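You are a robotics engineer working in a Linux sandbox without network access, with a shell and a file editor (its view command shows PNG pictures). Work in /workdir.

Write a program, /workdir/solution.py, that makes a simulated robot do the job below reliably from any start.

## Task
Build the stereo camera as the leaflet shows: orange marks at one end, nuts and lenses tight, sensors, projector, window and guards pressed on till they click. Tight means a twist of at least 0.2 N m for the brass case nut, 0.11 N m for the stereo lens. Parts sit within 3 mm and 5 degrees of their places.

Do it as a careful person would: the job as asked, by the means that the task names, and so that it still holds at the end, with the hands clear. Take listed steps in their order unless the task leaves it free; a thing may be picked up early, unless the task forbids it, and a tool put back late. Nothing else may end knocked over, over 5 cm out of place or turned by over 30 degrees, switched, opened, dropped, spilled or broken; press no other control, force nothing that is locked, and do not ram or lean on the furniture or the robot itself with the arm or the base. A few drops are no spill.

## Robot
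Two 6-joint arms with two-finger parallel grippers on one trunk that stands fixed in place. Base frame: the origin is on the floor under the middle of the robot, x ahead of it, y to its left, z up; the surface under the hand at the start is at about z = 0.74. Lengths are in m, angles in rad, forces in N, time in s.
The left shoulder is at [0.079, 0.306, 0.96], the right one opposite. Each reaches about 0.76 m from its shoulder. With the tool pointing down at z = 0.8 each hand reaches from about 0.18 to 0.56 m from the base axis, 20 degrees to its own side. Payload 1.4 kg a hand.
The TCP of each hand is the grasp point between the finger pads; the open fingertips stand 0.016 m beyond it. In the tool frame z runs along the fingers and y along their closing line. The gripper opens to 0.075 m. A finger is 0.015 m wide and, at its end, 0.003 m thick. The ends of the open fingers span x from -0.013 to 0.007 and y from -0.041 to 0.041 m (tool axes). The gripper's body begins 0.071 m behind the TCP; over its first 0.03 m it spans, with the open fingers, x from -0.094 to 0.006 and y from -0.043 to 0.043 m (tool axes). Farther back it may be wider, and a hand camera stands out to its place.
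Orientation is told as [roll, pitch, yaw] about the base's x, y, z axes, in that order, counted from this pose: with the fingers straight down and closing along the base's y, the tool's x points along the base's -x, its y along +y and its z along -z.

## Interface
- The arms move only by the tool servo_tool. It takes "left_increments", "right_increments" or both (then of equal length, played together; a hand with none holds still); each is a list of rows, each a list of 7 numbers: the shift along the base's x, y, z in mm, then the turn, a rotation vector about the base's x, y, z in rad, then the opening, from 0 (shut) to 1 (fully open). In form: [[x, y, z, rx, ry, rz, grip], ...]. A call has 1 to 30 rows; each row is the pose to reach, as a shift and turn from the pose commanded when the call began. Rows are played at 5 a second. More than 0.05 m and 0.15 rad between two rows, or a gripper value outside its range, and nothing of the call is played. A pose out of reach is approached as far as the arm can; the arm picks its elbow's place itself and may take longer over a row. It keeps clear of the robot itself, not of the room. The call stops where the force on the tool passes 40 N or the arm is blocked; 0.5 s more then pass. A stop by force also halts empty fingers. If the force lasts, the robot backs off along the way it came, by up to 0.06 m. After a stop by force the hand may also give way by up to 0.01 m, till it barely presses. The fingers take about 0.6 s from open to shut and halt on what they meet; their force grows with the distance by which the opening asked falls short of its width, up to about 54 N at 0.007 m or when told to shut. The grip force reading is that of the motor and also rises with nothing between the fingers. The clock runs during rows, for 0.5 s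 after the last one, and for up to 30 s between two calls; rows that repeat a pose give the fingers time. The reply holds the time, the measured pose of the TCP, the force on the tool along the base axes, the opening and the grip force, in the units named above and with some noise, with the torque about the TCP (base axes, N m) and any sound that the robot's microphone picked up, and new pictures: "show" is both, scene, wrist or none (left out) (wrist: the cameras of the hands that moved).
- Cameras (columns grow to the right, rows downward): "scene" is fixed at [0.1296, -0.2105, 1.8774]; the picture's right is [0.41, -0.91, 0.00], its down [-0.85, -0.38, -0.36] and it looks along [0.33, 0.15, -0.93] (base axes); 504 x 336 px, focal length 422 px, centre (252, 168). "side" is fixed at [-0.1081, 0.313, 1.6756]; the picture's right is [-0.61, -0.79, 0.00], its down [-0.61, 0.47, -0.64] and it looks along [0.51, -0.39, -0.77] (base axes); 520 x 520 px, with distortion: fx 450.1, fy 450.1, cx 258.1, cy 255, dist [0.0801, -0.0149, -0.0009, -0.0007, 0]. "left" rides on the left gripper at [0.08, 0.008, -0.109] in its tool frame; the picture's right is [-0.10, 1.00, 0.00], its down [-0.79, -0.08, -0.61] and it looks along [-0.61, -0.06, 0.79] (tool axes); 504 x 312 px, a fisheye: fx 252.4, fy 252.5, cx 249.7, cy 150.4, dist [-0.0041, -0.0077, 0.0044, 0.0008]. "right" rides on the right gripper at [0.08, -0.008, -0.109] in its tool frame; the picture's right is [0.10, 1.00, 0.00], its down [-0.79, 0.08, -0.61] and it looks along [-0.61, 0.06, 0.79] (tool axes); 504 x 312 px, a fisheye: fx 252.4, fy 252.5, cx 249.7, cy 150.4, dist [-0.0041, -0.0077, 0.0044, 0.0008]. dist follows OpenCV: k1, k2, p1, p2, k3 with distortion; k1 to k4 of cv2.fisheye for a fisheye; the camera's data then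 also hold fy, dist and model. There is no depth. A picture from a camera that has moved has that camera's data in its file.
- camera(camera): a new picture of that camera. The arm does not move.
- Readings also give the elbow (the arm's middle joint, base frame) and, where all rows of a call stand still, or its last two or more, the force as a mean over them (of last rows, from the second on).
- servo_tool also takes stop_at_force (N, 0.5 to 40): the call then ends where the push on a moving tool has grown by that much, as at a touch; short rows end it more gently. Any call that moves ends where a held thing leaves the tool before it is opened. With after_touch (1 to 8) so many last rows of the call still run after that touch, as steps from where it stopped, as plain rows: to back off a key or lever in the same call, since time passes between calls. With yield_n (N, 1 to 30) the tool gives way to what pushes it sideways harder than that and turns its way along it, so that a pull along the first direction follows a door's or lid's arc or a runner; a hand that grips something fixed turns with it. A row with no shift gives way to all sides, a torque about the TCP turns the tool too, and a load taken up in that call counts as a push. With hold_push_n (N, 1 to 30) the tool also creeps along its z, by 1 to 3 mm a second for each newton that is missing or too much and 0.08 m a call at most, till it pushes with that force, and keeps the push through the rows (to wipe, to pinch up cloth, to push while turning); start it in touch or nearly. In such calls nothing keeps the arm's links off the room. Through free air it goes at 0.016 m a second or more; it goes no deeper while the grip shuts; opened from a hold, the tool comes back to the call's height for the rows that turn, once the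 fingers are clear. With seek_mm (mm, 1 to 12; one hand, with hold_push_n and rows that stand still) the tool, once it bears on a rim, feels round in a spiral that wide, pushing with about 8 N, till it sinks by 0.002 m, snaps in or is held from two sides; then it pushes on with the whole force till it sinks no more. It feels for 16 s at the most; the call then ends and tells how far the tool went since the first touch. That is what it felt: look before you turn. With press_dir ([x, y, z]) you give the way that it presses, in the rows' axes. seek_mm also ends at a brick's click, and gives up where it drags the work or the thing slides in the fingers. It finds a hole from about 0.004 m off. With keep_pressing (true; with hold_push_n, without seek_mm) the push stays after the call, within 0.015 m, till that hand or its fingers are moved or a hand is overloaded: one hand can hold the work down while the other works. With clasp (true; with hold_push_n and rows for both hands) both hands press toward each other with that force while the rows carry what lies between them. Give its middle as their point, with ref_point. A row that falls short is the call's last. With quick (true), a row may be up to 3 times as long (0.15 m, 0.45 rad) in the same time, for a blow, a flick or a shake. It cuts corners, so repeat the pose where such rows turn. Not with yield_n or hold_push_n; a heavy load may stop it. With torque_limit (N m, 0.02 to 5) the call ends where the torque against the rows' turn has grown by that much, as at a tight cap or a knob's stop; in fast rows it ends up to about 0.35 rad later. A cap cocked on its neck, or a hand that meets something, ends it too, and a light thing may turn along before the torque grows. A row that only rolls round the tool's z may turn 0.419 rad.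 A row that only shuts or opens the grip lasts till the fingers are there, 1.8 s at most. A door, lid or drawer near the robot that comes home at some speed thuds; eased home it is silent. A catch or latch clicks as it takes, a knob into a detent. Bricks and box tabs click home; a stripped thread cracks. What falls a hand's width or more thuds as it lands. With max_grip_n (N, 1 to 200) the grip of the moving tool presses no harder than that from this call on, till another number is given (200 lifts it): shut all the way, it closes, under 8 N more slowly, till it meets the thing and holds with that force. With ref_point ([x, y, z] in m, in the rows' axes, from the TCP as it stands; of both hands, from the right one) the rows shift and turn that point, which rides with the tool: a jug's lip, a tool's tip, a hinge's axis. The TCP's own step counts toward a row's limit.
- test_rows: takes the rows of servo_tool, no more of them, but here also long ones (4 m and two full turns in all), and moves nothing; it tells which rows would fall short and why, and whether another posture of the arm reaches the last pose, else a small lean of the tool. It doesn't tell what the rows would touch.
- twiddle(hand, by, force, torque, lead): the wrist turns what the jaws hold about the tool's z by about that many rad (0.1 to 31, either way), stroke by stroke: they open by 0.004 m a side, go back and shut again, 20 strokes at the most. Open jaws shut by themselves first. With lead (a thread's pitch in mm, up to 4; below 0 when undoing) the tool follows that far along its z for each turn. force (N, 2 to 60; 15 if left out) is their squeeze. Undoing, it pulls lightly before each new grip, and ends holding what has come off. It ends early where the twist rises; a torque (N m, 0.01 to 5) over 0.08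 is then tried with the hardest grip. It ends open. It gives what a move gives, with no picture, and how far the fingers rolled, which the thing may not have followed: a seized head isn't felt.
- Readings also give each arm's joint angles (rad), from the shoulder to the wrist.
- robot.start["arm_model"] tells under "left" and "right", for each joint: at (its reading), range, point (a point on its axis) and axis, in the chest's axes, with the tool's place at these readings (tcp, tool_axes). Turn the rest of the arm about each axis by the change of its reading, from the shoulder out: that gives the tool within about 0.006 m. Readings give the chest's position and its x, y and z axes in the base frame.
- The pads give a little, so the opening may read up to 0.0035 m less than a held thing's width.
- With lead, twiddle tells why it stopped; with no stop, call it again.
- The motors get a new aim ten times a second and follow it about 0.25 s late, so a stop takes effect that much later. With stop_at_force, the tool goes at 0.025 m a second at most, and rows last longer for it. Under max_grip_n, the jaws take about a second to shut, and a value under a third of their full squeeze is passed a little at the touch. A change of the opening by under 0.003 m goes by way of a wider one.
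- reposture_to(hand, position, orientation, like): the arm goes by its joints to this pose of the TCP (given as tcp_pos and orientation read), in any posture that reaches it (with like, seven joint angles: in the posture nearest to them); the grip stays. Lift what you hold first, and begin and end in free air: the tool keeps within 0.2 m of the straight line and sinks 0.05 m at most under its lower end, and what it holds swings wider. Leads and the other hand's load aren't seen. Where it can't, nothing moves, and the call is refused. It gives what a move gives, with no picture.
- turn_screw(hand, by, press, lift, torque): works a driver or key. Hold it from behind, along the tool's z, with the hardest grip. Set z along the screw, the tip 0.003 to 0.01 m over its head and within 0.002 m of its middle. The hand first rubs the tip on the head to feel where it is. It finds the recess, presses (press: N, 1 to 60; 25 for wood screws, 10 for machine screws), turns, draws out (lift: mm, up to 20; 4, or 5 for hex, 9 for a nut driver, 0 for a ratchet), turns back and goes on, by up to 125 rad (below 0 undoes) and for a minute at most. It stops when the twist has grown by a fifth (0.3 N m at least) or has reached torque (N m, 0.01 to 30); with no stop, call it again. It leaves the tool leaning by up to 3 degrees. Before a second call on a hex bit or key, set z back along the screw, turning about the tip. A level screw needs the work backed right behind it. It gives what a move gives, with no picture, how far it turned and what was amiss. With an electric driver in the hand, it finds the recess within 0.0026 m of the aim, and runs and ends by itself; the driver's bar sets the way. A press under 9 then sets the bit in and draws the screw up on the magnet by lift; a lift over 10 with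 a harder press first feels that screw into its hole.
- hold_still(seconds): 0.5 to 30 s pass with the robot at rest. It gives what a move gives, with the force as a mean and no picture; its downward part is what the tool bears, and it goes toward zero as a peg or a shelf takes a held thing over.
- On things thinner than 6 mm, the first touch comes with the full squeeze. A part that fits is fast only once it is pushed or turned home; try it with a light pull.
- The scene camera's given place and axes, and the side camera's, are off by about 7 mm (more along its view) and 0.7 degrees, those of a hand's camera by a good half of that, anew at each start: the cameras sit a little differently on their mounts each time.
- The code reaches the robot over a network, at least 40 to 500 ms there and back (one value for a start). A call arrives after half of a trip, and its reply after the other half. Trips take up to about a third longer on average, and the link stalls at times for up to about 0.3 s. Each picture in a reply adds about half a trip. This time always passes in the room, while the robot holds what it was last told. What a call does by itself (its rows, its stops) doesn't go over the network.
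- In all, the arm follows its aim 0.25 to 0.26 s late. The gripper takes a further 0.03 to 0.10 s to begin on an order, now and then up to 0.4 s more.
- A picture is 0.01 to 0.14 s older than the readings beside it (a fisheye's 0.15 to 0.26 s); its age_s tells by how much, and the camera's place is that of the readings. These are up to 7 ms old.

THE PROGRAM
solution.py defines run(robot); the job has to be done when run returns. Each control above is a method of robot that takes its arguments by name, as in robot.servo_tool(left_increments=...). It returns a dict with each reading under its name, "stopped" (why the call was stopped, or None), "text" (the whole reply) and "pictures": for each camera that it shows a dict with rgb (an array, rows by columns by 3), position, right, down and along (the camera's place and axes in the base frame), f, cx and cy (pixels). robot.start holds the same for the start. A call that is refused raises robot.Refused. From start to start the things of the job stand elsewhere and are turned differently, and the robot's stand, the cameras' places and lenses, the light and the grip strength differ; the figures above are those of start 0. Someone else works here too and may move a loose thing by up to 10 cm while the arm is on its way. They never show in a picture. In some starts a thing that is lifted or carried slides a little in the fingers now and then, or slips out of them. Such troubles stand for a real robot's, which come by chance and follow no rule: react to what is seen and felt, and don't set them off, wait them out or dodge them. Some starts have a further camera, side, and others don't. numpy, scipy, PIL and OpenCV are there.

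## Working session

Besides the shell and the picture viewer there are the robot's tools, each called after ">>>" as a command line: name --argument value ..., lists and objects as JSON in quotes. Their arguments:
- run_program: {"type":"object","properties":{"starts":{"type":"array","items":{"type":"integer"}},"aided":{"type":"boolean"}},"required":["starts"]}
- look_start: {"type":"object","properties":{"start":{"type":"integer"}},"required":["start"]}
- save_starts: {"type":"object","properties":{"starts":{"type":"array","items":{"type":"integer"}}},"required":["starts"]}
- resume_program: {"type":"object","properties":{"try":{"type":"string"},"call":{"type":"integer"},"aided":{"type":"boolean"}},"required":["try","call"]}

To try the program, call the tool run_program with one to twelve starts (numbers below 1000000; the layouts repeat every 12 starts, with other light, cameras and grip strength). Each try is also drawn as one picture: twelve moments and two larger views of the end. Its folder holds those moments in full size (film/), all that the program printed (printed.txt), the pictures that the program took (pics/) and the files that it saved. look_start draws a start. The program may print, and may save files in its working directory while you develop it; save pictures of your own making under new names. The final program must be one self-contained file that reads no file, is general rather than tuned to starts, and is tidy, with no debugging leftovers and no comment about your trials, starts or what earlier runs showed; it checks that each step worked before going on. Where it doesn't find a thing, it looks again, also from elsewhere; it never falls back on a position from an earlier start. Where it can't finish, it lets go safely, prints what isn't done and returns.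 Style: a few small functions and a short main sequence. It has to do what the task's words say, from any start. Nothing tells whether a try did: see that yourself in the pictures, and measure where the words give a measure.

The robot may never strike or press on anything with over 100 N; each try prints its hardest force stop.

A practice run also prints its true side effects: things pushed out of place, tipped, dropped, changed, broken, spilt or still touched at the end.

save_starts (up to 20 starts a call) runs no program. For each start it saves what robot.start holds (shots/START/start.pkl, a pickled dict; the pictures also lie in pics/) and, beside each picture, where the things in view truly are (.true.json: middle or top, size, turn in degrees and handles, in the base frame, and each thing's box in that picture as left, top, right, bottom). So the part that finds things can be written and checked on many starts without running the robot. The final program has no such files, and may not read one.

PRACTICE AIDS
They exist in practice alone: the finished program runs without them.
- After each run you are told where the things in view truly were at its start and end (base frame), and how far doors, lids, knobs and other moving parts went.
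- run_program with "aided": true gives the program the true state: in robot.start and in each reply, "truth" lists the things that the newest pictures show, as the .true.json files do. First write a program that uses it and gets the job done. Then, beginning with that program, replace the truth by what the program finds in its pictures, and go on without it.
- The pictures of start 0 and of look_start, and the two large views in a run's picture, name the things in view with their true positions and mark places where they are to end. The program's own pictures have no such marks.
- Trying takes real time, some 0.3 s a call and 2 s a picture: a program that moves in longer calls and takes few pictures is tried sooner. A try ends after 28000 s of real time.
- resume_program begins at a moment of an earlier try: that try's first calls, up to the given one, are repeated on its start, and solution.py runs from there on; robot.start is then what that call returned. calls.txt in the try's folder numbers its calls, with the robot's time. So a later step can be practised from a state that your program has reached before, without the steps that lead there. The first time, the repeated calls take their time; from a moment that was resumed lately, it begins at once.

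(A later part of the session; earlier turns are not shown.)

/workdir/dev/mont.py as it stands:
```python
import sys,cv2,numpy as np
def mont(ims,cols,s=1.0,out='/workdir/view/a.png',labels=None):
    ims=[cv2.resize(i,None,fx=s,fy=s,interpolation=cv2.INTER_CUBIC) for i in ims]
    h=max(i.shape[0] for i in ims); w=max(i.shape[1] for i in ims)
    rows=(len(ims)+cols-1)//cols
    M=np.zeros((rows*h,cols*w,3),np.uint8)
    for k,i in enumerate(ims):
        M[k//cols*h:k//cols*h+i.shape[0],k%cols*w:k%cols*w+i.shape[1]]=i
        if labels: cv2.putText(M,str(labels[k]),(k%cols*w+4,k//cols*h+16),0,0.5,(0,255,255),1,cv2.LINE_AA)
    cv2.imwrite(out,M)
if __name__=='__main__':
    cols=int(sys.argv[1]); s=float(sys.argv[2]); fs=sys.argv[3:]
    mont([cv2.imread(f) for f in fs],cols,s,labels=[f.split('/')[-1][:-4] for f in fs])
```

```bash
cd /workdir; cat dev/src/f_plan.py dev/src/g_cell.py
```

```text
# ---------------------------------------------------------------- choosing grips

TILTS = np.radians([8, 15, 22, 29, 36, 43, 49])
FALLEN_TILTS = np.radians([-131, -41, 22, 49, 112, 139, 202, -68])  # against the thing's own axis
ANY_WAY = range(0, 360, 10)
HOVER = 0.058  # clears every part that stands on the table, and every seat's studs
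Carry = collections.namedtuple("Carry", "merit thing arm grip taking leaving")


class Grip:
    """Where a thing is held: at x along it, by this width, with the fingertips so high over its foot (mm, degrees).
    Some grips hide the seat from the hand's camera; they only serve to bring the thing to a better place."""

    def __init__(self, x, width, tips, yaws, drawback=0.0, hides_seat=False):
        self.x, self.width, self.tips, self.yaws = x * MM, width * MM, tips * MM, np.radians(yaws)
        self.drawback, self.hides_seat = drawback, hides_seat

    def tool(self, yaw, tilt):
        """Tool poses in the thing's frame."""
        T = tool_pose([self.x, 0, self.tips], yaw, tilt)
        rise = (FINGER[4, 0] - PAD[0]) * np.sin(tilt) + (FINGER[4, 2] - PAD[2]) * np.cos(tilt)
        return shifted(T, np.multiply.outer(rise, UP) - T[..., :3, :3] @ PAD)


class FallenGrip(Grip):
    """A grip near a small thing's middle that keeps the fingertips off the table however the thing rests."""

    def __init__(self, kind):
        usual, model = GRIPS[kind][0], MODELS[kind]
        super().__init__(0, usual.width / MM, 0, np.degrees(usual.yaws))
        self.middle, self.room = UP * model.height / 2, np.r_[model.extent, model.height / 2] - 2.5 * MM

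    def tool(self, yaw, tilt):
        tips = apply(tool_pose([0, 0, 0], 0, tilt), FINGER[4:7:2] - PAD)
        x, _, z = self.middle + np.clip(0, -self.room - tips.min(0), self.room - tips.max(0))
        T = tool_pose(np.stack([x * np.cos(yaw), x * np.sin(yaw), z + 0 * yaw], -1), yaw, tilt)
        return shifted(T, -T[..., :3, :3] @ PAD)


GRIPS = {
    "board": [*[Grip(e * SINK_X, 15.6, 5, [yaw]) for e in ENDS for yaw in (90, 270)],
              *[Grip(e * SINK_X, 28, 5, [yaw], hides_seat=True) for e in ENDS for yaw in (0, 180)]],
    "shell": [*[Grip(x, 56, 9, [yaw], 0.12 * bool(x)) for x in (-30, 0, 30) for yaw in (0, 180)],
              *[Grip(e * LENS_X, 34.8, 31.5, [yaw], 0.3, hides_seat=True) for e in ENDS for yaw in (70, 90, 110, 250, 270, 290)]],
    "sensor": [Grip(0, 28, 3.5, [0, 90, 180, 270])],
    "projector": [Grip(0, 29, 6, ANY_WAY)],
    "spacer": [Grip(0, 14, 6, ANY_WAY)],
    "nut": [Grip(0, 24, 3.5, ANY_WAY)],
    "window": [Grip(0, 28, 7, ANY_WAY)],
    "lens": [Grip(0, 29.6, 15, ANY_WAY)],
    "guard": [Grip(0, 42, 22, ANY_WAY)],
}
TRUNK = Model(box(0, 0, 135, 420, 90, 260, BLACK), box(0, 0, 110, 110, -700, 700, BLACK))
WALL = Model(box(720, 0, 100, 600, -700, 700, WHITE))  # at the bench's right end, in the plate's frame


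def hand_points(opening):
    """Points over the surface of the fingers, the gripper's body and the camera, in the tool frame."""
    depths = np.array([16, 10, 4, -4, -14, -28, -45, -60]) * MM
    thickness = np.interp(-depths, np.array([-16, -5.4, 10.7, 32.8, 58]) * MM, np.array([2.6, 4.7, 7.5, 16.5, 29]) * MM)
    finger = [[x, y, z] for z, thick in zip(depths, thickness) for x in np.linspace(z - 20 * MM, 6.7 * MM, 4)
              for y in (0, thick)]
    body = list(itertools.product([-0.094, -0.044, 0.01], [-0.045, 0, 0.045], [-0.071, -0.11, -0.15]))
    camera = [[x, y, z] for x, z in ((0.04, -0.12), (0.068, -0.116), (0.09, -0.099), (0.107, -0.121)) for y in (-0.022, 0, 0.022)]
    return np.vstack([*on_both_fingers(np.array(finger), opening), body, camera])


def carried(points, T):
    return points @ np.swapaxes(T[..., :3, :3], -1, -2) + T[..., None, :3, 3]


def clearance(points, T, things):
    """For one or many poses, how near the points that ride on them come to the things, the wall and the trunk."""
    world = carried(points, T)
    room = np.full(world.shape[:-1], 0.05)
    fixed = [(TRUNK, upright(UP * TABLE_Z))] + [(WALL, thing.pose) for thing in things if thing.kind == "plate"]
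    for model, place in fixed + [(thing.model, thing.pose) for thing in things]:
        local = (world - place[:3, 3]) @ place[:3, :3]
        near = (np.abs(local[..., :2]) < model.extent + 0.02).all(-1) & (local[..., 2] < model.height + 0.02)
        room[near] = np.minimum(room[near], model.distance(local[near]))
    return room.min(-1)


def roomy_opening(T, width, things):
    """An opening with as much play round this width as the neighbours leave room for."""
    openings = width + np.array([16, 13, 10, 7, 4]) * MM
    return next((o for o in openings if clearance(hand_points(o), T, things) > 3 * MM), openings[-1])


def ease(arm, T, bend=0.5):
    """How well the arm reaches poses: 1 or more at ease, below 0 not at all."""
    joints = arm.joints_for(T)
    spare = (np.minimum(joints - JOINT_LOW, JOINT_HIGH - joints) - JOINT_MARGIN).min(-1)
    return np.minimum(spare / 0.1, (joints[..., 2] - bend) / 0.5)


def merit(arm, T, opening, things, hover=HOVER):
    """How good poses are to pick or place at, and to come down to from above."""
    value = np.full(T.shape[:-2], -9.0)
    level = (np.abs(T[..., 2, 1]) < 0.15) & (T[..., 2, 2] < -0.55) & (T[..., 2, 0] < 0.7)
    T = T[level]
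    worth = np.minimum(np.minimum(ease(arm, T), 2 * ease(arm, shifted(T, UP * hover), 0.4)), 1)
    good = worth > 0
    if good.any():
        points = hand_points(opening)
        room = np.minimum(clearance(points, T[good], things), clearance(points, shifted(T[good], UP * hover), []))
        worth[good] = np.minimum(worth[good], np.minimum(room / (3 * MM), 0.8 + room / 0.075))
    for mishap in arm.mishaps:
        worth -= 0.25 * np.exp(-(((T - mishap)[:, :2, 3] / 0.04) ** 2).sum(1) - 2 * ((T - mishap)[:, :3, :3] ** 2).sum((1, 2)))
    joints = arm.joints_for(T)
    value[level] = worth - 0.1 * (joints[:, 4] - math.pi / 2) ** 2 - 0.03 * joints[:, 5] ** 2
    return value


class Holds:
    """All the ways to hold a thing: by either arm, with each grip, at each tilt."""

    def __init__(self, arms, thing, obstacles):
        self.thing, self.obstacles = thing, obstacles
        grips, tilts = ([FallenGrip(thing.kind)], FALLEN_TILTS) if thing.quarters else (GRIPS[thing.kind], TILTS)
        self.ways = list(itertools.product(arms, grips, tilts))
        self.first, self.taking = self.rate(thing.pose[None], 10 * MM, obstacles)

    def rate(self, places, play, obstacles, swing=0.0, hover=HOVER):
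        """For each way and each place of the thing, the best merit and the tool's pose on the thing that has it."""
        values, tools = [], []
        for arm, grip, tilt in self.ways:
            turned = grip.tool(grip.yaws, tilt)
            value = merit(arm, places[:, None] @ turned, grip.width + play, obstacles, hover)
            for turn in swing * np.array([-1, -0.5, 0.5, 1]) if swing else ():
                there = merit(arm, places[:, None] @ grip.tool(grip.yaws + turn, tilt), grip.width, obstacles)
                value = np.minimum(value, np.maximum(there + 0.3, np.minimum(value / 3, 0.3) if abs(turn) > 0.5 else -9))
            values.append(value.max(1) - 0.3 * (tilt - 0.35) ** 2 * (self.thing.quarters == 0) - grip.drawback)
            tools.append(turned[value.argmax(1)])
        return np.array(values), np.array(tools)

    def rate_place(self, place):
        return self.rate(place[None], 3 * MM, self.obstacles)

    def rate_seat(self, seat):
        values, tools = self.rate(seat.pose[None], 3 * MM, self.obstacles, max(seat.step.turns), seat.hover)
        return values - [[9 * grip.hides_seat] for _, grip, _ in self.ways], tools

    def carry(self, last, leaving):
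        """The best way to take the thing to a place that has been rated."""
        value = np.minimum(self.first, last)[:, 0]
        best = np.argmax(value + 0.2 * np.maximum(self.first, last)[:, 0])
        return Carry(value[best], self.thing, *self.ways[best][:2], self.taking[best, 0], leaving[best, 0])

    def detour(self, places):
        return 0.15 * np.linalg.norm(places[:, :3, 3] - self.thing.position, axis=1)

    def stopover(self, places, last):
        """Of the places, the best one to set the thing down and take it anew on the way to a rated place, with its merit."""
        for obstacles in ([], self.obstacles):
            between = self.rate(places, 12 * MM, obstacles)[0]
            there, onward = np.minimum(self.first, between).max(0), np.minimum(between, last).max(0)
            value = np.minimum(there, onward)
            order = np.argsort(self.detour(places) - value - 0.2 * np.maximum(there, onward) - 0.1 * between.max(0))[:60]
            places = places[order]
        return value[order[0]], places[0]


def widest_stroke(arms, kind, position, obstacles):
    """The arm, tilt and range of yaws that turn a round thing farthest in one stroke."""
    grip, strokes = GRIPS[kind][0], []
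    for arm, tilt in itertools.product(arms, TILTS):
        yaws = bearing(arm.hand, position) + np.radians(np.arange(-110, 111, 5))
        tools = shifted(grip.tool(yaws, tilt), position)
        good = ((ease(arm, tools) > 0.4) & (ease(arm, shifted(tools, UP * (MODELS[kind].height - grip.tips + 0.012)), 0.4) > 0)
                & (clearance(hand_points(grip.width + 9 * MM), tools, obstacles) > 2.2 * MM))
        runs = [yaws[list(run)] for usable, run in itertools.groupby(range(len(yaws)), good.__getitem__) if usable]
        runs = [run[max(0, len(run) - 34) // 2:][:34] for run in runs if len(run) > 4]
        strokes += [(np.ptp(run) - 0.6 * abs(tilt - 0.3) - 0.3 * len(arm.mishaps), arm, tilt, run[-1], run[0]) for run in runs]
    if not strokes:
        raise Trouble(f"there is no room to turn the {kind}")
    return max(strokes, key=lambda stroke: stroke[0])[1:]


# ---------------------------------------------------------------- the two arms at the table

COUNTS = {"plate": 1, "board": 1, "sensor": 2, "projector": 1, "spacer": 2, "shell": 1, "nut": 2, "lens": 2, "window": 1, "guard": 2}
# Stances of the left hand from which its camera sees its half of the table; the right hand's are mirrored.
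VIEWS = np.array([
    [0.50, 0.20, 0.95, -0.4, 0.2], [0.45, 0.14, 0.92, 1.2, -0.15], [0.40, 0.30, 0.95, 0.0, 0.0], [0.40, 0.40, 0.95, -1.2, -0.15],
    [0.25, 0.30, 0.95, 0.0, -0.15], [0.40, 0.30, 0.95, 0.8, 0.0], [0.50, 0.30, 0.95, 0.8, 0.2], [0.50, 0.40, 0.98, 0.8, 0.3],
    [0.45, 0.07, 0.92, 1.2, -0.3], [0.50, 0.14, 0.95, -1.2, 0.3], [0.50, 0.30, 0.95, -0.8, 0.2], [0.45, 0.40, 0.92, -1.2, -0.15]])
PLATE_VIEWS = np.array([[-0.06, 0.06, 0.19, -0.2, 0.1], [-0.12, 0.1, 0.15, -0.6, 0.3], [-0.03, 0.03, 0.12, -0.2, 0.4]])  # from the plate
PARKED = np.array([0.26, 0.42, 0.92, 0.5, 0.1])
LEAFLET_GAP, LEAFLET_LEAN = 0.115, 0.4  # the leaflet leans back from at least this far behind the plate
BENCH = np.array([[-0.225, -0.48], [LEAFLET_GAP, 0.52]])  # the room for parts, from the plate


def mirrored(arm, stance):
    return pose_of(stance * np.array([1, SIDE[arm.hand], 1, SIDE[arm.hand], 1]))


def paced(stances, speed):
    """Tool poses along a line of stances, a row apart, gently started and stopped."""
    stances = np.array(stances)
    steps = np.diff(stances, axis=0)
    rows = np.maximum(np.linalg.norm(steps[:, :3], axis=1) * 5 / speed, np.linalg.norm(steps[:, 3:], axis=1) * 1.8 / speed)
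    marks = np.r_[0, np.cumsum(rows + 1e-6)]
    count = np.arange(1, math.ceil(marks[-1]) + 3)
    pace = np.minimum(1, 0.35 * np.minimum(count, count[::-1]))
    times = np.cumsum(pace) / pace.sum() * marks[-1]
    return pose_of(np.stack([np.interp(times, marks, column) for column in stances.T], -1))


def raised(arm, stance, level):
    """The stance at this height or its own, tilted or drawn in toward the shoulder as far as that takes."""
    stance = np.r_[stance[:2], max(stance[2], level), stance[3:]]
    inward = np.r_[shoulder(arm.hand)[:2] - stance[:2], 0, 0, 0]
    tries = stance + np.vstack([np.outer(np.arange(0, 0.5, 0.05), np.eye(5)[4]), np.outer(np.arange(0, 0.3, 0.01), inward)])
    return tries[np.argmax(ease(arm, pose_of(tries), 0.42) > 0)]


class Cell:
    """The arms, the things on the table and what is believed about them."""

    def __init__(self, robot):
        self.belief, self.things, self.picture = Belief(), [], None
        self.arms = [Arm(robot, self.belief, hand) for hand in SIDE]
        self.busy, self.fallen = self.arms[0], set()  # the arm that moved last, and the kinds of which one may have fallen over

    def the(self, kind):
        return next((thing for thing in self.things if thing.kind == kind), None)

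    def loose(self, kind):
        return [thing for thing in self.things if thing.kind == kind and thing.parent is None]

    def others(self, *left_out):
        return [thing for thing in self.things if thing not in left_out]

    def forget(self, thing):
        if thing in self.things:
            self.things.remove(thing)
            self.belief.remove(thing)

    def admit(self, sighting, match):
        place = slid(sighting.pose, match.picture.camera.pose @ match.T)
        thing = Thing(self.belief, sighting.kind, None, place, on_table(50, 300, place))
        self.things = sorted(self.things + [thing], key=lambda t: -t.model.radius)
        believe(match, thing)
        return thing

    def look(self, arm, reach=0.25):
        """Updates the belief from the hand camera. Returns for each thing in view how well it shows."""
        self.picture, found = arm.picture(), {}
        self.picture.hide_fingers(arm.width)
        near = [thing for thing in self.things if np.linalg.norm(thing.position - arm.camera.position) < reach + thing.model.radius]
        for _ in range(2):
            for thing in near:
                if not found.get(thing):
                    found[thing] = recognise(self.picture, thing, self.things)
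            standing = [found[thing] for thing in near if thing is not arm.held and found[thing] is not None]
            if any(standing) or not standing:
                break
            arm.doubt()
        return found

    def scan_long(self, arm):
        """Looks, and also takes in long things that lie in new places."""
        found = self.look(arm, 0.56)
        for kind in LONG_KINDS:
            known = self.the(kind)
            if known is None or known.parent is None and found.get(known) == 0:
                view = TableView(self.picture)
                sighting = view.long_sighting(kind)
                match = view.confirm(sighting)
                if match and known and kind == "plate":
                    believe(match, known)
                    found = self.look(arm, 0.56)
                elif match:
                    self.forget(known)
                    found[self.admit(sighting, match)] = match.score
        return found

    def scan(self, arm):
        """The same for all things; small ones that have gone are forgotten."""
        found, view, taken = self.scan_long(arm), TableView(self.picture), []
        loose = [thing for thing in self.things if thing.parent is None and thing.kind not in LONG_KINDS]
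        for thing in self.others(*loose):
            if thing.parent is not None or thing.kind == "plate" or found.get(thing):
                view.leave_out(thing.model, thing.pose)
        gone = {thing for thing in loose if found.get(thing) == 0 and view.share_shown(thing.model, thing.pose) == 1}
        for sighting in sorted(view.small_sightings(self.fallen), key=lambda s: -s.quality):
            place = MODELS[sighting.kind].middle_at(sighting.pose)
            match = all(np.linalg.norm(place - other) > 0.022 for other in taken) and view.confirm(sighting)
            if match:
                taken.append(place)
                there = {thing for thing in loose if np.linalg.norm(thing.model.middle_at(thing.pose) - place) < 0.022}
                same = {thing for thing in there if thing.kind == sighting.kind and found.get(thing) != 0
                        and (thing.pose[:3, 2] @ sighting.pose[:3, 2] > 0.7 or (found.get(thing) or 0) > match.score)}
                gone |= there - same
                if not same:
                    found[self.admit(sighting, match)] = match.score
        for thing in gone:
            self.forget(thing)
        return found

    def survey(self, enough, scan):
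        """Goes over the table with both hand cameras, a few views at a time, until enough is found."""
        for first, arm in itertools.product(range(0, len(VIEWS), 4), self.arms):
            for view in VIEWS[first:first + 4]:
                if enough():
                    return
                self.view_from(arm, mirrored(arm, view), scan)

    def view_from(self, arm, goal, scan):
        arm.opening = FULL_OPENING
        self.visit(arm, pose_of(raised(arm, stance_of(arm.hand, goal), 0)))
        if not arm.calibrated:
            arm.calibrate_camera()
        return scan(arm)

    def get_bearings(self):
        """Finds the plate, learns on it where the two hands truly are, and then finds the parts."""
        for arm in sorted(self.arms, key=lambda arm: -SIDE[arm.hand] * arm.pose[1, 3]):
            arm.calibrate_camera()
            self.park(arm)
        self.survey(lambda: self.the("plate"), self.scan_long)
        if not self.the("plate"):
            raise Trouble("the base plate isn't to be seen")
        for arm, view in itertools.product(self.arms, PLATE_VIEWS):
            self.view_from(arm, shifted(mirrored(arm, view), self.the("plate").position), self.scan_long)
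        self.survey(lambda: all(len(self.loose(kind)) >= count for kind, count in COUNTS.items()), self.scan)

    def far_limit(self, heights):
        """How far ahead of the robot something may be at these heights without nearing the leaflet."""
        plate = self.the("plate")
        return (plate.position[0] if plate else 1) + LEAFLET_GAP + LEAFLET_LEAN * (heights - TABLE_Z)

    def free_places(self, thing, yaws, quarters=0, step=0.02):
        """Poses to set a thing down in, on the bench round the plate and clear of the other things."""
        low, high = self.the("plate").position[:2] + BENCH
        turned = [thing.model.resting(quarters, yaw) for yaw in np.radians(yaws)]
        places = np.array([shifted(T, [x, y, TABLE_Z]) for x, y, T in itertools.product(*map(np.arange, low, high, [step] * 2), turned)])
        corners = carried(np.c_[CORNERS * thing.model.extent, np.zeros(4)], places)[..., :2]
        places = places[((corners > low) & (corners < high)).all((1, 2))]
        return places[clearance(thing.model.footprint, places, self.others(thing)) > 0.015]

    def route(self, arm, goal):
        """Stances that lead to a pose by the lowest way that is clear, going across only between the trunk and the leaflet."""
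        start, end = stance_of(arm.hand, arm.pose), stance_of(arm.hand, goal)
        load = apply(arm.held.local, arm.held.model.outline) if arm.held else FINGER[4:5]
        points, obstacles, routes = np.vstack([hand_points(arm.opening), load]), self.others(arm.held), []
        both = pose_of(np.array([start, end]))
        hanging = carried(load, both) - both[:, None, :3, 3]
        drop, sweep = -hanging[..., 2].min(), np.linalg.norm(hanging[..., :2], axis=2).max()
        needed = min(0.025 if sweep > 0.1 else 0.015, 0.8 * clearance(points, both, obstacles).min())
        for level, near_limit in itertools.product(np.arange(TABLE_Z + HOVER + drop, 1.0, 0.015), (0, 0.33)):
            over = [raised(arm, stance, level) for stance in (start, end)]
            front = [np.r_[np.clip(stance[0], near_limit, self.far_limit(stance[2] - drop) - sweep), stance[1:]] for stance in over]
            stances = [start, over[0], *front, over[1], end]
            poses = paced(stances, 0.04)
            routes.append((min(clearance(points, poses, obstacles).min() - needed, (ease(arm, poses, 0.5).min() + 0.3) / 20, 0), stances))
            if routes[-1][0] == 0:
                break
        return max(routes, key=lambda route: route[0])[1]

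    def travel(self, arm, goal, **options):
        self.busy = arm
        for _ in range(3):
            if arm.adrift:
                arm.nudge(np.r_[UP * 0.045, 0, 0, 0], speed=0.1)
                arm.find_command()
            arm.follow([*paced(self.route(arm, goal), 0.12 if arm.held else 0.18)[:-1], goal], **options)
            if not arm.adrift and np.linalg.norm(arm.pose[:3, 3] - goal[:3, 3]) < 0.03:
                return
            arm.adrift = True
        raise Trouble(f"the {arm.hand} arm doesn't get where it should")

    def park(self, arm):
        if np.linalg.norm(arm.pose[:3, 3] - mirrored(arm, PARKED)[:3, 3]) > 0.04:
            self.travel(arm, mirrored(arm, PARKED), rest=1)

    def visit(self, arm, goal):
        """Brings the hand to rest at a pose for a picture, with the other arm out of its way."""
        for other in self.arms:
            if other is not arm:
                self.park(other)
        self.travel(arm, goal, rest=3, look=True)
```

```bash
cd /workdir; cat dev/src/h_job.py
```

```text
# ---------------------------------------------------------------- picking up and setting down

STOP_YAWS = {"board": range(0, 360, 15), "shell": range(0, 360, 15), "sensor": [0, 30, 60]}


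def straddle(cell, arm, thing, tool):
    """Brings the open fingers down round a thing from above it, to the pose that tool() gives."""
    top = apply(thing.pose, thing.model.outline)[:, 2].max() - apply(tool(), FINGER)[:, 2].min()

    def over(up):
        return shifted(tool(), UP * up)

    arm.glide(over(top + 0.012), rest=3, look=True)
    if cell.look(arm).get(thing) == 0 and thing.parent is None:
        cell.forget(thing)
        raise Moved(f"the {thing.kind} is no longer where it lay")
    arm.settle(lambda: over(top + 0.006), 1.5 * MM)
    arm.nudge(difference(arm.pose, over(0.005)))
    arm.nudge(difference(arm.pose, over(0)), rest=3, look=True)
    cell.look(arm)
    arm.settle(tool, 2 * MM, 2)
    if np.linalg.norm(apply(arm.pose, PAD) - apply(tool(), PAD)) > 7 * MM:
        raise Trouble(f"the fingers don't get round the {thing.kind}")


def pick_up(cell, carry):
    """Takes a loose thing and lifts it."""
    _, thing, arm, grip, taking, leaving = carry
    planned, arm.opening = thing.position, min(FULL_OPENING, grip.width + 16 * MM)
    cell.visit(arm, shifted(thing.pose @ taking, UP * HOVER))
    if not cell.scan(arm).get(thing) or thing not in cell.things:
        cell.forget(thing)
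        raise Moved(f"the {thing.kind} is no longer where it lay")
    tool, others = thing.pose @ taking, cell.others(thing)
    if np.linalg.norm(thing.position - planned) > 0.02 or clearance(hand_points(grip.width + 5 * MM), tool, others) < 0:
        raise Moved(f"the {thing.kind} doesn't lie as it seemed to")
    arm.opening = min(FULL_OPENING, roomy_opening(tool, grip.width, others))
    straddle(cell, arm, thing, lambda: thing.pose @ taking)
    arm.set_opening(0, 3, max_grip_n=200)
    if abs(arm.width + MM - grip.width) > 3 * MM:
        arm.set_opening(grip.width + 16 * MM, 2)
        cell.forget(thing)
        raise Trouble(f"the fingers didn't close on the {thing.kind}")
    arm.hold(thing, taking, leaving)
    arm.glide(shifted(arm.pose, UP * 0.04), speed=0.07, rest=3, look=True)
    cell.look(arm)


def let_go(cell, arm):
    """Opens round the held thing, which then counts as loose, and lifts the hand clear."""
    thing, opening = arm.held, roomy_opening(arm.pose, arm.held_width + MM, cell.others(arm.held))
    arm.held = None
    arm.glide(arm.pose, rest=1)
    thing.hand_to(None)
    arm.set_opening(opening, 3)
    arm.glide(shifted(arm.pose, UP * 0.05), rest=3, look=True)


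def set_down(cell, arm, place):
    """Puts the held thing on the table."""
    thing = arm.held

    def over(up):
        return shifted(place, UP * up) @ inverse(thing.local)

    cell.visit(arm, over(HOVER))
    cell.scan(arm)
    if min(clearance(thing.model.footprint, place, cell.others(thing)) - 5 * MM,
           clearance(hand_points(arm.width), over(0), cell.others(thing)) + MM) < 0:
        raise Moved("something lies where the part was to be set down")
    arm.glide(over(0.015), rest=3, look=True)
    cell.look(arm)
    arm.glide(over(0), speed=0.04, push=2.5, rest=3)
    let_go(cell, arm)
    thing.put(None, slid(place, thing.pose), on_table(3, 30, place))
    if cell.look(arm).get(thing) == 0:
        cell.forget(thing)
        cell.fallen.add(thing.kind)


def put_aside(cell, arm):
    """Sets the held thing down at a near free place."""
    thing = arm.held
    quarters = np.argmin([(thing.model.resting(k) @ inverse(thing.local))[2, 2] for k in range(3)]) if thing.kind in cell.fallen else 0
    for _ in range(3):
        places = cell.free_places(thing, range(0, 360, 15), quarters)
        tools = places @ inverse(thing.local)
        value = merit(arm, tools, arm.held_width + 12 * MM, cell.others(thing)) - np.linalg.norm(tools[:, :3, 3] - arm.pose[:3, 3], axis=1)
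        with contextlib.suppress(Moved):
            return set_down(cell, arm, places[value.argmax()])
    raise Trouble("there is no place to set the part down")


def way_up(cell, holds):
    """Where to carry a fallen part to have it a quarter turn nearer to upright, or first to where that can be done."""
    goals, stops = (cell.free_places(holds.thing, range(0, 360, 30) if k == 1 else [0], k, 0.05)
                    for k in holds.thing.quarters - np.array([1, 0]))
    last = holds.rate(goals, 12 * MM, holds.obstacles)[0]
    value = np.minimum(holds.first, last).max(0)
    if value.max() > 0.25:
        return goals[np.argmax(value + 0.2 * last.max(0) - holds.detour(goals))]
    return holds.stopover(stops, last.max(1, keepdims=True))[1]


def next_carry(cell, seat):
    """The best way to take a part toward its seat, and the place on the table where it has to stop, if any."""
    things = cell.loose(seat.step.kind)
    things = [thing for thing in things if seat.is_under(thing)] or [thing for thing in things if not thing.quarters] or things
    options = [Holds(cell.arms, thing, cell.others(thing)) for thing in things]
    carry, holds = max(((holds.carry(*holds.rate_seat(seat)), holds) for holds in options), key=lambda pair: pair[0].merit)
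    if carry.thing.quarters:
        place = way_up(cell, holds)
    elif carry.merit < 0.3:
        value, place = holds.stopover(cell.free_places(carry.thing, STOP_YAWS.get(seat.step.kind, [0])), holds.rate_seat(seat)[0])
        place = place if value > carry.merit + 0.15 else None
    else:
        place = None
    return (carry, None) if place is None else (holds.carry(*holds.rate_place(place)), place)


def fetch(cell, seat):
    """Gets a part into a hand that can take it to the seat, by way of stops on the table if need be."""
    kind = seat.step.kind
    for _ in range(10):
        cell.survey(lambda: cell.loose(kind), cell.scan)
        if not cell.loose(kind):
            raise Trouble(f"no {kind} is to be seen")
        carry, place = next_carry(cell, seat)
        if carry.merit < -0.3:
            cell.forget(carry.thing)
            raise Trouble(f"the {kind} is out of reach")
        try:
            pick_up(cell, carry)
            if place is None:
                return carry.arm
            set_down(cell, carry.arm, place)
        except Moved:
            cell.fallen.add(kind)
            free_hands(cell)
    raise Trouble(f"the {kind} can't be picked up")


def free_hands(cell):
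    for arm in cell.arms:
        if arm.held:
            with contextlib.suppress(Slipped):
                put_aside(cell, arm)
        for thing in cell.things[:]:
            if thing.parent is arm:
                cell.forget(thing)


# ---------------------------------------------------------------- fitting a part

# A part's seat lies at x and z on its base; on the way down the part has to pass rims this high above it (mm).
Step = collections.namedtuple("Step", "kind base x z rims turns clicks torque", defaults=([0], False, None))
WIGGLE, SWEEP = [0, 0.12, -0.12, 0], np.arange(-0.85, 0.9, 0.14)
STEPS = [
    Step("board", "plate", 0, 17.3, [42.7]),
    *[Step("sensor", "board", e * LENS_X, 1.7, [5.6], [0, 0.05, -0.05, 0], True) for e in ENDS],
    Step("projector", "board", 0, 1.7, [5.6], SWEEP, True),
    *[Step("spacer", "plate", e * STUD_X, 19.3, [40.7], WIGGLE) for e in ENDS],
    Step("shell", "plate", 0, 14.3, [20]),
    *[Step("nut", "plate", e * STUD_X, 44.5, [15.5], WIGGLE, torque=0.2) for e in ENDS],
    *[Step("lens", "shell", e * LENS_X, 32.6, [5.4], WIGGLE, torque=0.11) for e in ENDS],
    Step("window", "shell", 0, 25.7, [4.8], WIGGLE, True),
    *[Step("guard", "shell", e * LENS_X, 30.5, [41, 7.5], WIGGLE, True) for e in ENDS],
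]
THREAD_LENGTH = {"nut": 5.3 * MM, "lens": 2.6 * MM}
# Tries to get past a rim: how far beside the seat to aim (mm), and how hard to land (N).
LANDINGS = [(0, 0, 3), (0, 0, 5), (0, 0, 8), (1.2, 0, 6), (-1.2, 0, 6), (0, 1.2, 6), (0, -1.2, 6)]
SEAT_VIEWS = np.array([[-0.04, 0.04, 0.14, -0.2, 0.2], [-0.03, 0.05, 0.11, -0.8, 0.35]])  # from the seat


class Seat:
    """The place of one step's part on what is built so far."""

    def __init__(self, cell, step):
        self.step, self.base, self.long = step, cell.the(step.base), step.kind in LONG_KINDS
        self.local, self.thread = upright([step.x * MM, 0, step.z * MM]), THREAD_LENGTH.get(step.kind, 0)
        self.holes = np.array([[e * STUD_X * MM, 0, 0] for e in ENDS]) * self.long
        self.hover = HOVER + 0.012 * self.long

    @property
    def pose(self):
        return self.base.pose @ self.local

    def offsets(self, thing):
        """How far the thing's holes are from their places."""
        return apply(inverse(self.pose) @ thing.pose, self.holes) - self.holes

    def height(self, thing):
        return self.offsets(thing)[:, 2].max()

    def is_under(self, thing):
        return np.abs(self.offsets(thing)[:, :2]).max() < 0.015

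    def tool(self, thing, up, turn=0.0, aside=(0, 0)):
        """Where the hand holds the thing this high over the seat."""
        return self.pose @ upright([*aside, up], turn) @ inverse(thing.local)

    def assume(self, thing, up):
        """Takes the thing to sit this high over the seat, within the play that it has there."""
        thing.put(self.base, shifted(self.local, UP * up), spread([0.7, 0.7, 0.3], [2, 2, 6 if self.long else 30]))


def try_entry(cell, arm, seat, rim, turns, aside, push):
    """Lines the held part up just over a rim, lands it, and twists it there. Returns whether it sank in."""
    thing, goal = arm.held, lambda up: seat.tool(thing, rim + up, turns[0], aside)
    arm.glide(goal(0.008))
    arm.glide(goal(0.003), rest=3, look=True)
    cell.look(arm)
    arm.settle(lambda: goal(0.004), MM if seat.long else 0.6 * MM, 7, apply(thing.local, seat.holes))
    start = seat.offsets(thing)[:, 2].mean()
    bias = difference(arm.command_for(goal(start - rim)), arm.command) * [1, 1, 0, 1, 1, 1]

    def command(up, turn, force):
        return stepped(arm.command_for(seat.tool(thing, up, turn, aside), force), bias)

    path = [command(up, turns[0], 0) for up in np.linspace(start, rim - MM, 4)[1:]]
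    path += [command(rim - MM, turns[0], force) for force in range(1, push + 1)]
    for turn in [*turns[1:], None]:
        arm.play(path + path[-1:] * 2, look=True)
        cell.look(arm)
        if seat.height(thing) < rim - 1.8 * MM or arm.clicked:
            return True
        if turn is not None:
            bias[:2] += 0.6 * (apply(seat.pose, [*aside, 0]) - thing.position)[:2]
            path = straight(arm.command, command(rim - MM, turn, 0.8 * push), 1, 0.06)
    return False


def push_home(cell, arm, seat):
    """Slides the entered part down and presses it, harder and harder if it is to click. Returns whether it is home."""
    thing, clicks = arm.held, seat.step.clicks
    turn = 0 if seat.long or thing.kind == "sensor" else yaw_of(inverse(seat.pose) @ thing.pose)
    if seat.height(thing) > seat.thread + 0.006:
        arm.glide(seat.tool(thing, seat.thread + 0.002, turn), speed=0.03)
    for push in (5, 8, 12, 16, 20) if clicks else (2.5, 5):
        arm.glide(seat.tool(thing, seat.thread, turn), speed=0.04, push=push, rest=3, look=True)
        cell.look(arm)
        home = arm.clicked if clicks else seat.height(thing) < seat.thread + (3.5 if seat.long else 2.2) * MM
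        if home or arm.adrift:
            break
    if not arm.adrift:
        arm.glide(seat.tool(thing, max(seat.thread, seat.height(thing)), turn), speed=0.06, push=2, rest=1)
    return home


def hover_over(cell, arm, seat):
    """Holds the part over its seat. Where it hides all that is built, the hand first looks past it."""
    cell.visit(arm, seat.tool(arm.held, seat.hover))
    found = cell.look(arm)
    if not found.get(seat.base) and not found.get(cell.the("plate")):
        arm.glide(shifted(seat.tool(arm.held, seat.hover), [-0.06, 0, 0]), rest=3, look=True)
        cell.look(arm)
        arm.glide(seat.tool(arm.held, seat.hover), rest=2)


def insert(cell, arm, seat):
    """Brings the held part onto its seat."""
    thing, rims = arm.held, [rim * MM for rim in seat.step.rims]
    turns = [turn for turn in seat.step.turns if abs(turn) < 0.3 or ease(arm, seat.tool(thing, rims[0] + 0.008, turn)) > 0]
    hover_over(cell, arm, seat)
    arm.clicked, misfits = False, 0
    for count, (x, y, push) in enumerate(LANDINGS):
        aside, push = np.array([x, y]) * MM * (1.6 if seat.long else 1), min(push, 4 if seat.long else 8)
        if arm.adrift:
            rims = [rim * MM for rim in seat.step.rims]
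            hover_over(cell, arm, seat)
        while try_entry(cell, arm, seat, rims[0], turns, aside, push):
            if len(rims) > 1:
                rims.pop(0)
            elif push_home(cell, arm, seat):
                return
            else:
                misfits += 1
                break
        if misfits > 1 or count > 1 and len(turns) < len(seat.step.turns):
            break
        turns.reverse()
    raise Trouble(f"the {thing.kind} doesn't go onto its seat")


def screw_down(cell, thing, seat, torque):
    """Turns a nut or lens, stroke by stroke, until it resists with this torque. Returns how far the hand turned it."""
    arm, tilt, first, last = widest_stroke(cell.arms, thing.kind, seat.pose[:3, 3], cell.others(thing))
    grip, turned = GRIPS[thing.kind][0], 0.0

    def at(yaw):
        return shifted(grip.tool(yaw, tilt), thing.position - UP * min(0, seat.height(thing)))

    arm.opening = grip.width + 9 * MM
    cell.visit(arm, shifted(at(first), UP * (thing.model.height - grip.tips + 0.015)))
    cell.look(arm)
    straddle(cell, arm, thing, lambda: at(first))
    while turned < 60:
        arm.set_opening(0, 1, max_grip_n=50 if thing.kind == "nut" else 35)
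        yaws = np.linspace(first, last, 1 + math.ceil((first - last) / 0.135))
        if abs(arm.width + MM - grip.width) < 4 * MM:
            arm.follow(map(at, yaws[1:]), push=3 if turned < 5 else 1.5, rest=1, torque_limit=torque)
        turned += first - stance_of(arm.hand, arm.pose)[3]
        thing.loosen(spread([0.1, 0.1, 1], 1))
        slipped = abs(arm.width + MM - grip.width) > 4 * MM
        if slipped or arm.adrift:
            arm.set_opening(grip.width + 9 * MM, 2, max_grip_n=200)
            if slipped:
                raise Trouble(f"the fingers didn't hold the {thing.kind}")
            return turned
        arm.glide(arm.pose)
        arm.opening = grip.width + 9 * MM
        arm.play([arm.command] + [arm.command_for(at(yaw)) for yaw in [*yaws[::-2], first, first]], quick=True, look=True, max_grip_n=200)
        cell.look(arm)
        arm.settle(lambda: at(first), 3 * MM, 2)
    raise Trouble(f"the {thing.kind} turns without getting tight")


def tighten(cell, thing, seat):
    """Screws the part down until, taken anew, it hardly yields to well over its torque."""
    for _ in range(5):
        if screw_down(cell, thing, seat, seat.step.torque + 0.1) < 0.7 and seat.height(thing) < 2.5 * MM:
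            return seat.assume(thing, 0)
    raise Trouble(f"the {thing.kind} doesn't get tight")


def is_seated(cell, arm, thing, seat, least=0.0):
    """Whether the part is seen on its seat, by at least this score. In doubt, the hand looks from other sides."""
    for view in [None] * (not seat.long) + list(SEAT_VIEWS):
        seat.assume(thing, seat.thread)
        found = cell.look(arm) if view is None else cell.view_from(arm, shifted(mirrored(arm, view), seat.pose[:3, 3]), cell.look)
        if (found.get(thing) or 0) > least and np.abs(seat.offsets(thing) - UP * seat.thread).max() < 2.5 * MM:
            seat.assume(thing, seat.thread)
            return True
    thing.hand_to(None)
    if (found.get(thing) or 0) <= least:
        cell.forget(thing)
    return False


def place_part(cell, seat):
    """Fetches a part and leaves it on its seat."""
    arm = fetch(cell, seat)
    thing, least = arm.held, 0.0
    try:
        insert(cell, arm, seat)
        let_go(cell, arm)
    except Slipped:
        if not seat.is_under(thing):
            raise
        least = 0.75
    if not is_seated(cell, arm, thing, seat, least):
        raise Trouble(f"the {thing.kind} doesn't sit on its seat")
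    if seat.step.clicks and not arm.clicked:
        thing.hand_to(None)
        raise Trouble(f"the {thing.kind} hasn't clicked")
    thing.fast = True
    return thing


def persist(cell, kind, action, *arguments):
    """Does something, and after a mishap begins it anew with empty hands, in another way if there is one."""
    for arm in cell.arms:
        arm.mishaps.clear()
    for tries_left in range(5, -1, -1):
        try:
            free_hands(cell)
            return action(cell, *arguments)
        except Trouble as trouble:
            cell.fallen.add(kind)
            if not isinstance(trouble, Slipped):
                cell.busy.mishaps.append(cell.busy.pose)
            if not tries_left:
                raise


def fit(cell, step):
    """Carries out one step of the leaflet."""
    seat = Seat(cell, step)
    thing = persist(cell, step.kind, place_part, seat)
    if step.torque:
        persist(cell, step.kind, tighten, thing, seat)


def run(robot):
    cell, steps = Cell(robot), list(STEPS)
    try:
        persist(cell, "plate", Cell.get_bearings)
        while steps:
            fit(cell, steps[0])
            steps.pop(0)
    except (Trouble, robot.Refused) as trouble:
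        print(f"Stopped, as {trouble}. Not fitted: {', '.join(step.kind for step in steps)}.")
    with contextlib.suppress(Trouble, robot.Refused):
        free_hands(cell)
        for arm in cell.arms:
            cell.park(arm)
```

```bash
cd /workdir; cat dev/dbg.py; cat dev/lg.sh; cat dev/calls.py; cat dev/core.py; cat dev/sub.py; ls runs
```

```text
# ======== development only
import pickle, time, sys, traceback
np.set_printoptions(precision=1, suppress=True, linewidth=200)
LOG = open('log.txt', 'w', buffering=1)
def say(*a): print(f"#{len(REC.log) - 1} {REC.clock:.0f}s", *a, file=LOG)
def tell(*a, **k): say(*a); BRIEF.append(' '.join(map(str, a)))
BRIEF = []
class Rec:
    def __init__(s, robot):
        s.r = robot; s.log = [('start', {}, {**robot.start, 'pictures': {c: {a: b for a, b in p.items() if a != 'rgb'} for c, p in (robot.start.get('pictures') or {}).items()}}, {})]
        s.start = robot.start; s.Refused = robot.Refused; s.cell = None; s.truth = robot.start.get('truth'); s.clock = 0; s.truth_at = 0; s.plate_true = None
    def __getattr__(s, n):
        f = getattr(s.r, n)
        def g(**k):
            t0 = time.time(); o = f(**k); s.log.append((n, k, {**o, 'pictures': {c: {a: b for a, b in p.items() if a != 'rgb'} for c, p in (o.get('pictures') or {}).items()}}, dict(wall=(t0, time.time()), cpu=time.process_time())))
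            s.clock = o.get('clock', s.clock)
            if o.get('pictures') and 'truth' in o:
                s.truth = o['truth']; s.truth_at = len(s.log) - 1
                for t in s.truth:
                    if t['name'].endswith('plate'): s.plate_true = truthT(t); s.plate_true[2, 3] = TABLE_Z
            keys = ('clock', 'left', 'right', 'chest', 'stops so far')
            extra = [l for l in o.get('text', '').split('\n') if l.strip() and (not l.startswith(keys) or 'reach' in l)]
            if o.get('stopped') or extra: say('   !!', o.get('stopped'), ' | '.join(extra)[:300])
            if o.get('stopped') and not ('torque_limit' in k and 'torque' in o['stopped']) or o.get('heard') and 'snap' not in o['heard']: BRIEF.append(f"#{len(s.log)-1}!{str(o.get('stopped'))[:30]}/{o.get('heard')}")
            return o
        return g
    def note(s, **k): s.log[-1][3].update(k)
    def save(s): pickle.dump(s.log, open('log.pkl', 'wb'))
def truthT(t): return upright([*t['centre'][:2], t['foot_top_z'][0]], math.radians(t['yaw']))
def truth_of(thing):
    c = [t for t in REC.truth or [] if t['name'].split()[-1] == thing.kind]
    if not c: return None
    t = min(c, key=lambda t: np.linalg.norm(np.array(t['centre']) - thing.position))
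    return t if np.linalg.norm(np.array(t['centre']) - thing.position) < .08 else None
def tr(thing):
    t = truth_of(thing); p = REC.plate_true
    if t is None or p is None: return 'T?' if REC.truth else ''
    l = apply(inverse(p), np.array([*t['centre'][:2], t['foot_top_z'][0]])) * 1000
    return f"T[{l[0]:.0f} {l[1]:.0f} {l[2]:.0f} y{math.degrees(wrapped(math.radians(t['yaw']) - yaw_of(p))):.0f} t{t['tilt']}]"
def bel(thing):
    p = REC.cell.the('plate'); l = inverse(p.pose) @ thing.pose if p else thing.pose
    return f"{thing.kind} B[{l[0,3]*1000:.1f} {l[1,3]*1000:.1f} {l[2,3]*1000:.1f} y{math.degrees(yaw_of(l)):.1f} t{math.degrees(lean_of(l)):.1f}]{tr(thing)}"
def state(arm):
    o = arm.reply; h = arm.hand; d = difference(arm.reading, arm.command)[:3] * 1000; s = stance_of(h, arm.pose)
    return f"{h[0]}({s[0]:.3f} {s[1]:.3f} {s[2]:.3f} y{math.degrees(s[3]):.0f} t{math.degrees(s[4]):.0f}) lag{d.round(1)} F{np.array(o[h+'_wrist_force'])} Mz{o[h+'_wrist_torque'][2]:.2f} w{o[h+'_gripper_width']*1000:.1f}"
def wrap(owner, name):
    def deco(f):
        old = owner[name] if isinstance(owner, dict) else getattr(owner, name)
        def g(*a, **k): return f(old, *a, **k)
        owner.__setitem__(name, g) if isinstance(owner, dict) else setattr(owner, name, g)
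    return deco
G = globals(); MATCHES = []
@wrap(Match, '__init__')
def _(old, m, *a): old(m, *a); MATCHES[:] = [m]
@wrap(G, 'recognise')
def _(old, picture, thing, things):
    r = old(picture, thing, things); m = MATCHES[0]
    if r is not None:
        REC.log[-1][3].setdefault('matches', []).append(dict(kind=thing.kind, hand=picture.camera.parent.hand, T=m.T, expected=m.expected, score=m.score, count=m.count, ok=r, pixels=getattr(m, 'pixels', np.zeros((0, 2))).astype(np.float32), agrees=getattr(m, 'agrees', np.zeros(0, bool)), held=thing.parent is picture.camera.parent, mount=picture.camera.local))
    return r
@wrap(Cell, '__init__')
def _(old, cell, robot): REC.cell = cell; old(cell, robot)
@wrap(Cell, 'look')
def _(old, cell, arm, *a):
    found = old(cell, arm, *a); ms = REC.log[-1][3].get('matches', [])
    REC.note(hand=arm.hand, pose=arm.pose.copy(), camera=arm.camera.pose.copy(), things=[(t.kind, t.pose.copy(), getattr(t.parent, 'kind', getattr(t.parent, 'hand', None))) for t in cell.things], where=sys._getframe(2).f_code.co_name)
    say('  look', sys._getframe(2).f_code.co_name, state(arm), bel(arm.held or FOCUS[0]) if arm.held or FOCUS[0] in cell.things else '', ' '.join(f"{m['kind'][:3]}{'*' * m['held']}{'' if m['ok'] else '!'}{m['score']*100:.0f}/{m['count']}" for m in ms))
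    return found
FOCUS = [None]
@wrap(Cell, 'admit')
def _(old, cell, s, match): t = old(cell, s, match); say('admit', bel(t), t.position[:2].round(3).tolist(), f'q{s.quality:.2f} s{match.score:.2f}'); return t
@wrap(Cell, 'forget')
def _(old, cell, thing):
    if thing in cell.things: say('forget', bel(thing), sys._getframe(2).f_code.co_name)
    old(cell, thing)
@wrap(Cell, 'get_bearings')
def _(old, cell):
    old(cell); n = collections.Counter(t.kind for t in cell.things)
    tell(f'found@{REC.clock:.0f}s', {k: n[k] for k in COUNTS if n[k] != COUNTS[k]} or 'all')
@wrap(Arm, 'calibrate_camera')
def _(old, arm): old(arm); say('calibrate', arm.hand, arm.calibrated, round(MATCHES[0].score, 2))
@wrap(G, 'pick_up')
def _(old, cell, c):
    FOCUS[0] = c.thing; say('PICK', bel(c.thing), c.arm.hand, f'merit {c.merit:.2f} grip x{c.grip.x*1000:.0f}'); old(cell, c); say('picked', state(c.arm), bel(c.thing)); BRIEF.append(c.thing.kind[:3] + ':' + c.arm.hand[0])
@wrap(G, 'set_down')
def _(old, cell, arm, place): say('SET DOWN', place[:2, 3].round(3).tolist(), round(math.degrees(yaw_of(place)))); BRIEF.append('>' + '/' * round(lean_of(place) / 1.57)); old(cell, arm, place)
@wrap(G, 'try_entry')
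def _(old, cell, arm, seat, *a): r = old(cell, arm, seat, *a); say('entry', r, a[-2] * 1000, a[-1]); BRIEF[-1] += '+' if r else '-'; return r
@wrap(G, 'push_home')
def _(old, cell, arm, seat): r = old(cell, arm, seat); say('home', r, 'click' * arm.clicked); BRIEF[-1] += 'c' if arm.clicked else 'h' if r else 'x'; return r
@wrap(G, 'is_seated')
def _(old, cell, arm, thing, *a): r = old(cell, arm, thing, *a); say('SEATED', r, bel(thing)); BRIEF[-1] += '' if r else '?'; return r
@wrap(G, 'screw_down')
def _(old, cell, thing, *a): r = old(cell, thing, *a); say('SCREWED', round(r, 2), bel(thing)); BRIEF[-1] += f' T{r:.1f}'; return r
@wrap(Trouble, '__init__')
def _(old, e, *a): old(e, *a); tell(f'<#{len(REC.log)-1} {a[0]}>')
@wrap(G, 'run')
def _(old, robot):
    global REC
    REC = Rec(robot); t0 = time.time()
    try: old(REC)
    except BaseException: traceback.print_exc(file=LOG); raise
    finally: REC.save(); print(' '.join(BRIEF)[:1500], f'| {REC.clock:.0f}s, wall {time.time()-t0:.0f}, cpu {time.process_time():.0f}')
#!/bin/bash
# lg.sh run from to [grep -v pattern]
awk -v a=$2 -v b=$3 '{n=substr($1,2)+0} n>=a && n<=b' /workdir/runs/$1*/log.txt | grep -v "${4:-^$}" | sed 's/   look / /; s/\[ */[/g; s/  */ /g' | cut -c1-${W:-230}
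import sys,pickle,glob,numpy as np
np.set_printoptions(precision=2,suppress=True,linewidth=200)
L=pickle.load(open(glob.glob(f'/workdir/runs/{sys.argv[1]}*')[0]+'/log.pkl','rb'))
for i in range(int(sys.argv[2]),min(len(L),int(sys.argv[3]))):
    n,k,o,notes=L[i]
    h='left' if 'left_increments' in k else 'right'
    if n!='servo_tool': print(i,n,k);continue
    r=np.array(k[h+'_increments'])
    print(i,h[0],len(r),r[-1].round(2),{a:b for a,b in k.items() if 'incr' not in a and a!='show'},np.array(o[h+'_tcp_pos'])*1000,'F',o[h+'_wrist_force'],'M',o[h+'_wrist_torque'],'w',round(o[h+'_gripper_width']*1000,1),'g',o[h+'_grasp_force'],o.get('heard') or '',(o['stopped'] or '')[:60], *(['J',o[h+'_joint angles']] if len(sys.argv)>4 else []))
import glob
for _f in sorted(glob.glob('/workdir/dev/src/[a-y]_*.py')): exec(compile(open(_f).read(),_f,'exec'))
import pickle,sys
sys.path.insert(0,'/workdir/dev')
from mont import mont
np.set_printoptions(precision=2,suppress=True,linewidth=200)
def draw(pic,ms,s=2):
    im=cv2.resize(pic.rgb[...,::-1].copy(),None,fx=s,fy=s,interpolation=cv2.INTER_CUBIC)
    for m in ms:
        if not hasattr(m,'pixels'): continue
        for u,g in zip(m.pixels,m.agrees): cv2.circle(im,tuple(((u+.5)*s*16-8).round().astype(int)),12,(0,255,0) if g else (0,0,255),-1,cv2.LINE_AA,4)
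    c,_=cv2.findContours(cv2.resize(pic.hidden,None,fx=s,fy=s),cv2.RETR_LIST,cv2.CHAIN_APPROX_NONE);cv2.drawContours(im,c,-1,(255,128,0),1)
    return im
def Tof(o,h): return pose(Rotation.from_euler('xyz',o[h+'_orientation']).as_matrix()@TOOL_DOWN,o[h+'_tcp_pos'])
def camT(p):
    U,_,V=np.linalg.svd(np.array([p['right'],p['down'],p['along']],float).T);return pose(U@V,p['position'])
def truthT(t): return upright([*t['centre'][:2],t['foot_top_z'][0]],math.radians(t['yaw']))
class LazyPic(dict):
    def __missing__(s,k):
        if k=='rgb': return cv2.imread(s['file'])[...,::-1].copy()
        raise KeyError(k)
def load(run):
    run=glob.glob(f'/workdir/runs/{run}*')[0]; L=pickle.load(open(run+'/log.pkl','rb'))
    for cam in ('left','right','scene','side'):
        fs=sorted(glob.glob(f'{run}/pics/*_{cam}.png'),key=lambda f:int(f.split('/')[-1].split('_')[0]))
        es=[e[2]['pictures'] for e in L if cam in (e[2].get('pictures') or {})]
        if len(fs)!=len(es): print('count differs',cam,len(fs),len(es))
        for p,f in zip(es[::-1],fs[::-1]): p[cam]=LazyPic(p[cam],file=f)
    return L
def commands(L):
    """per call: hand, rows as poses, reading"""
    C={h:read_pose(L[0][2],h) for h in SIDE};out={}
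    for i,(n,k,o,notes) in enumerate(L):
        if n!='servo_tool': continue
        h='left' if 'left_increments' in k else 'right'
        Ts=[stepped(C[h],np.array(r[:6])*[MM,MM,MM,1,1,1]) for r in k[h+'_increments']]
        out[i]=(h,[C[h]]+Ts,read_pose(o,h))
        C[h]=read_pose(o,h) if o['stopped'] or 'out of reach' in o['text'] else Ts[-1]
    return out
def sub(f,pairs):
    f=f if '/' in f else '/workdir/dev/src/'+f
    s=open(f).read()
    for a,b in pairs:
        assert s.count(a)>=1,(f,a)
        s=s.replace(a,b)
    open(f,'w').write(s)
002_start7
003_start0
005_start2
006_start26
007_start26
008_start7
009_start1
010_start1
010_start6
011_start1
012_start1
013_start1
014_start1
015_start1
016_start36
016_start37
016_start38
016_start39
016_start40
016_start41
016_start42
016_start43
016_start44
016_start45
016_start46
016_start47
017_start48
017_start49
017_start50
017_start55
018_start60
018_start61
018_start62
018_start63
018_start64
018_start65
018_start66
018_start67
018_start68
018_start69
018_start70
018_start71
019_start60
020_start68
021_start72
021_start73
021_start74
021_start75
021_start76
021_start77
021_start78
021_start79
021_start80
021_start81
021_start82
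021_start83
022_start79
023_start79
024_start79
```

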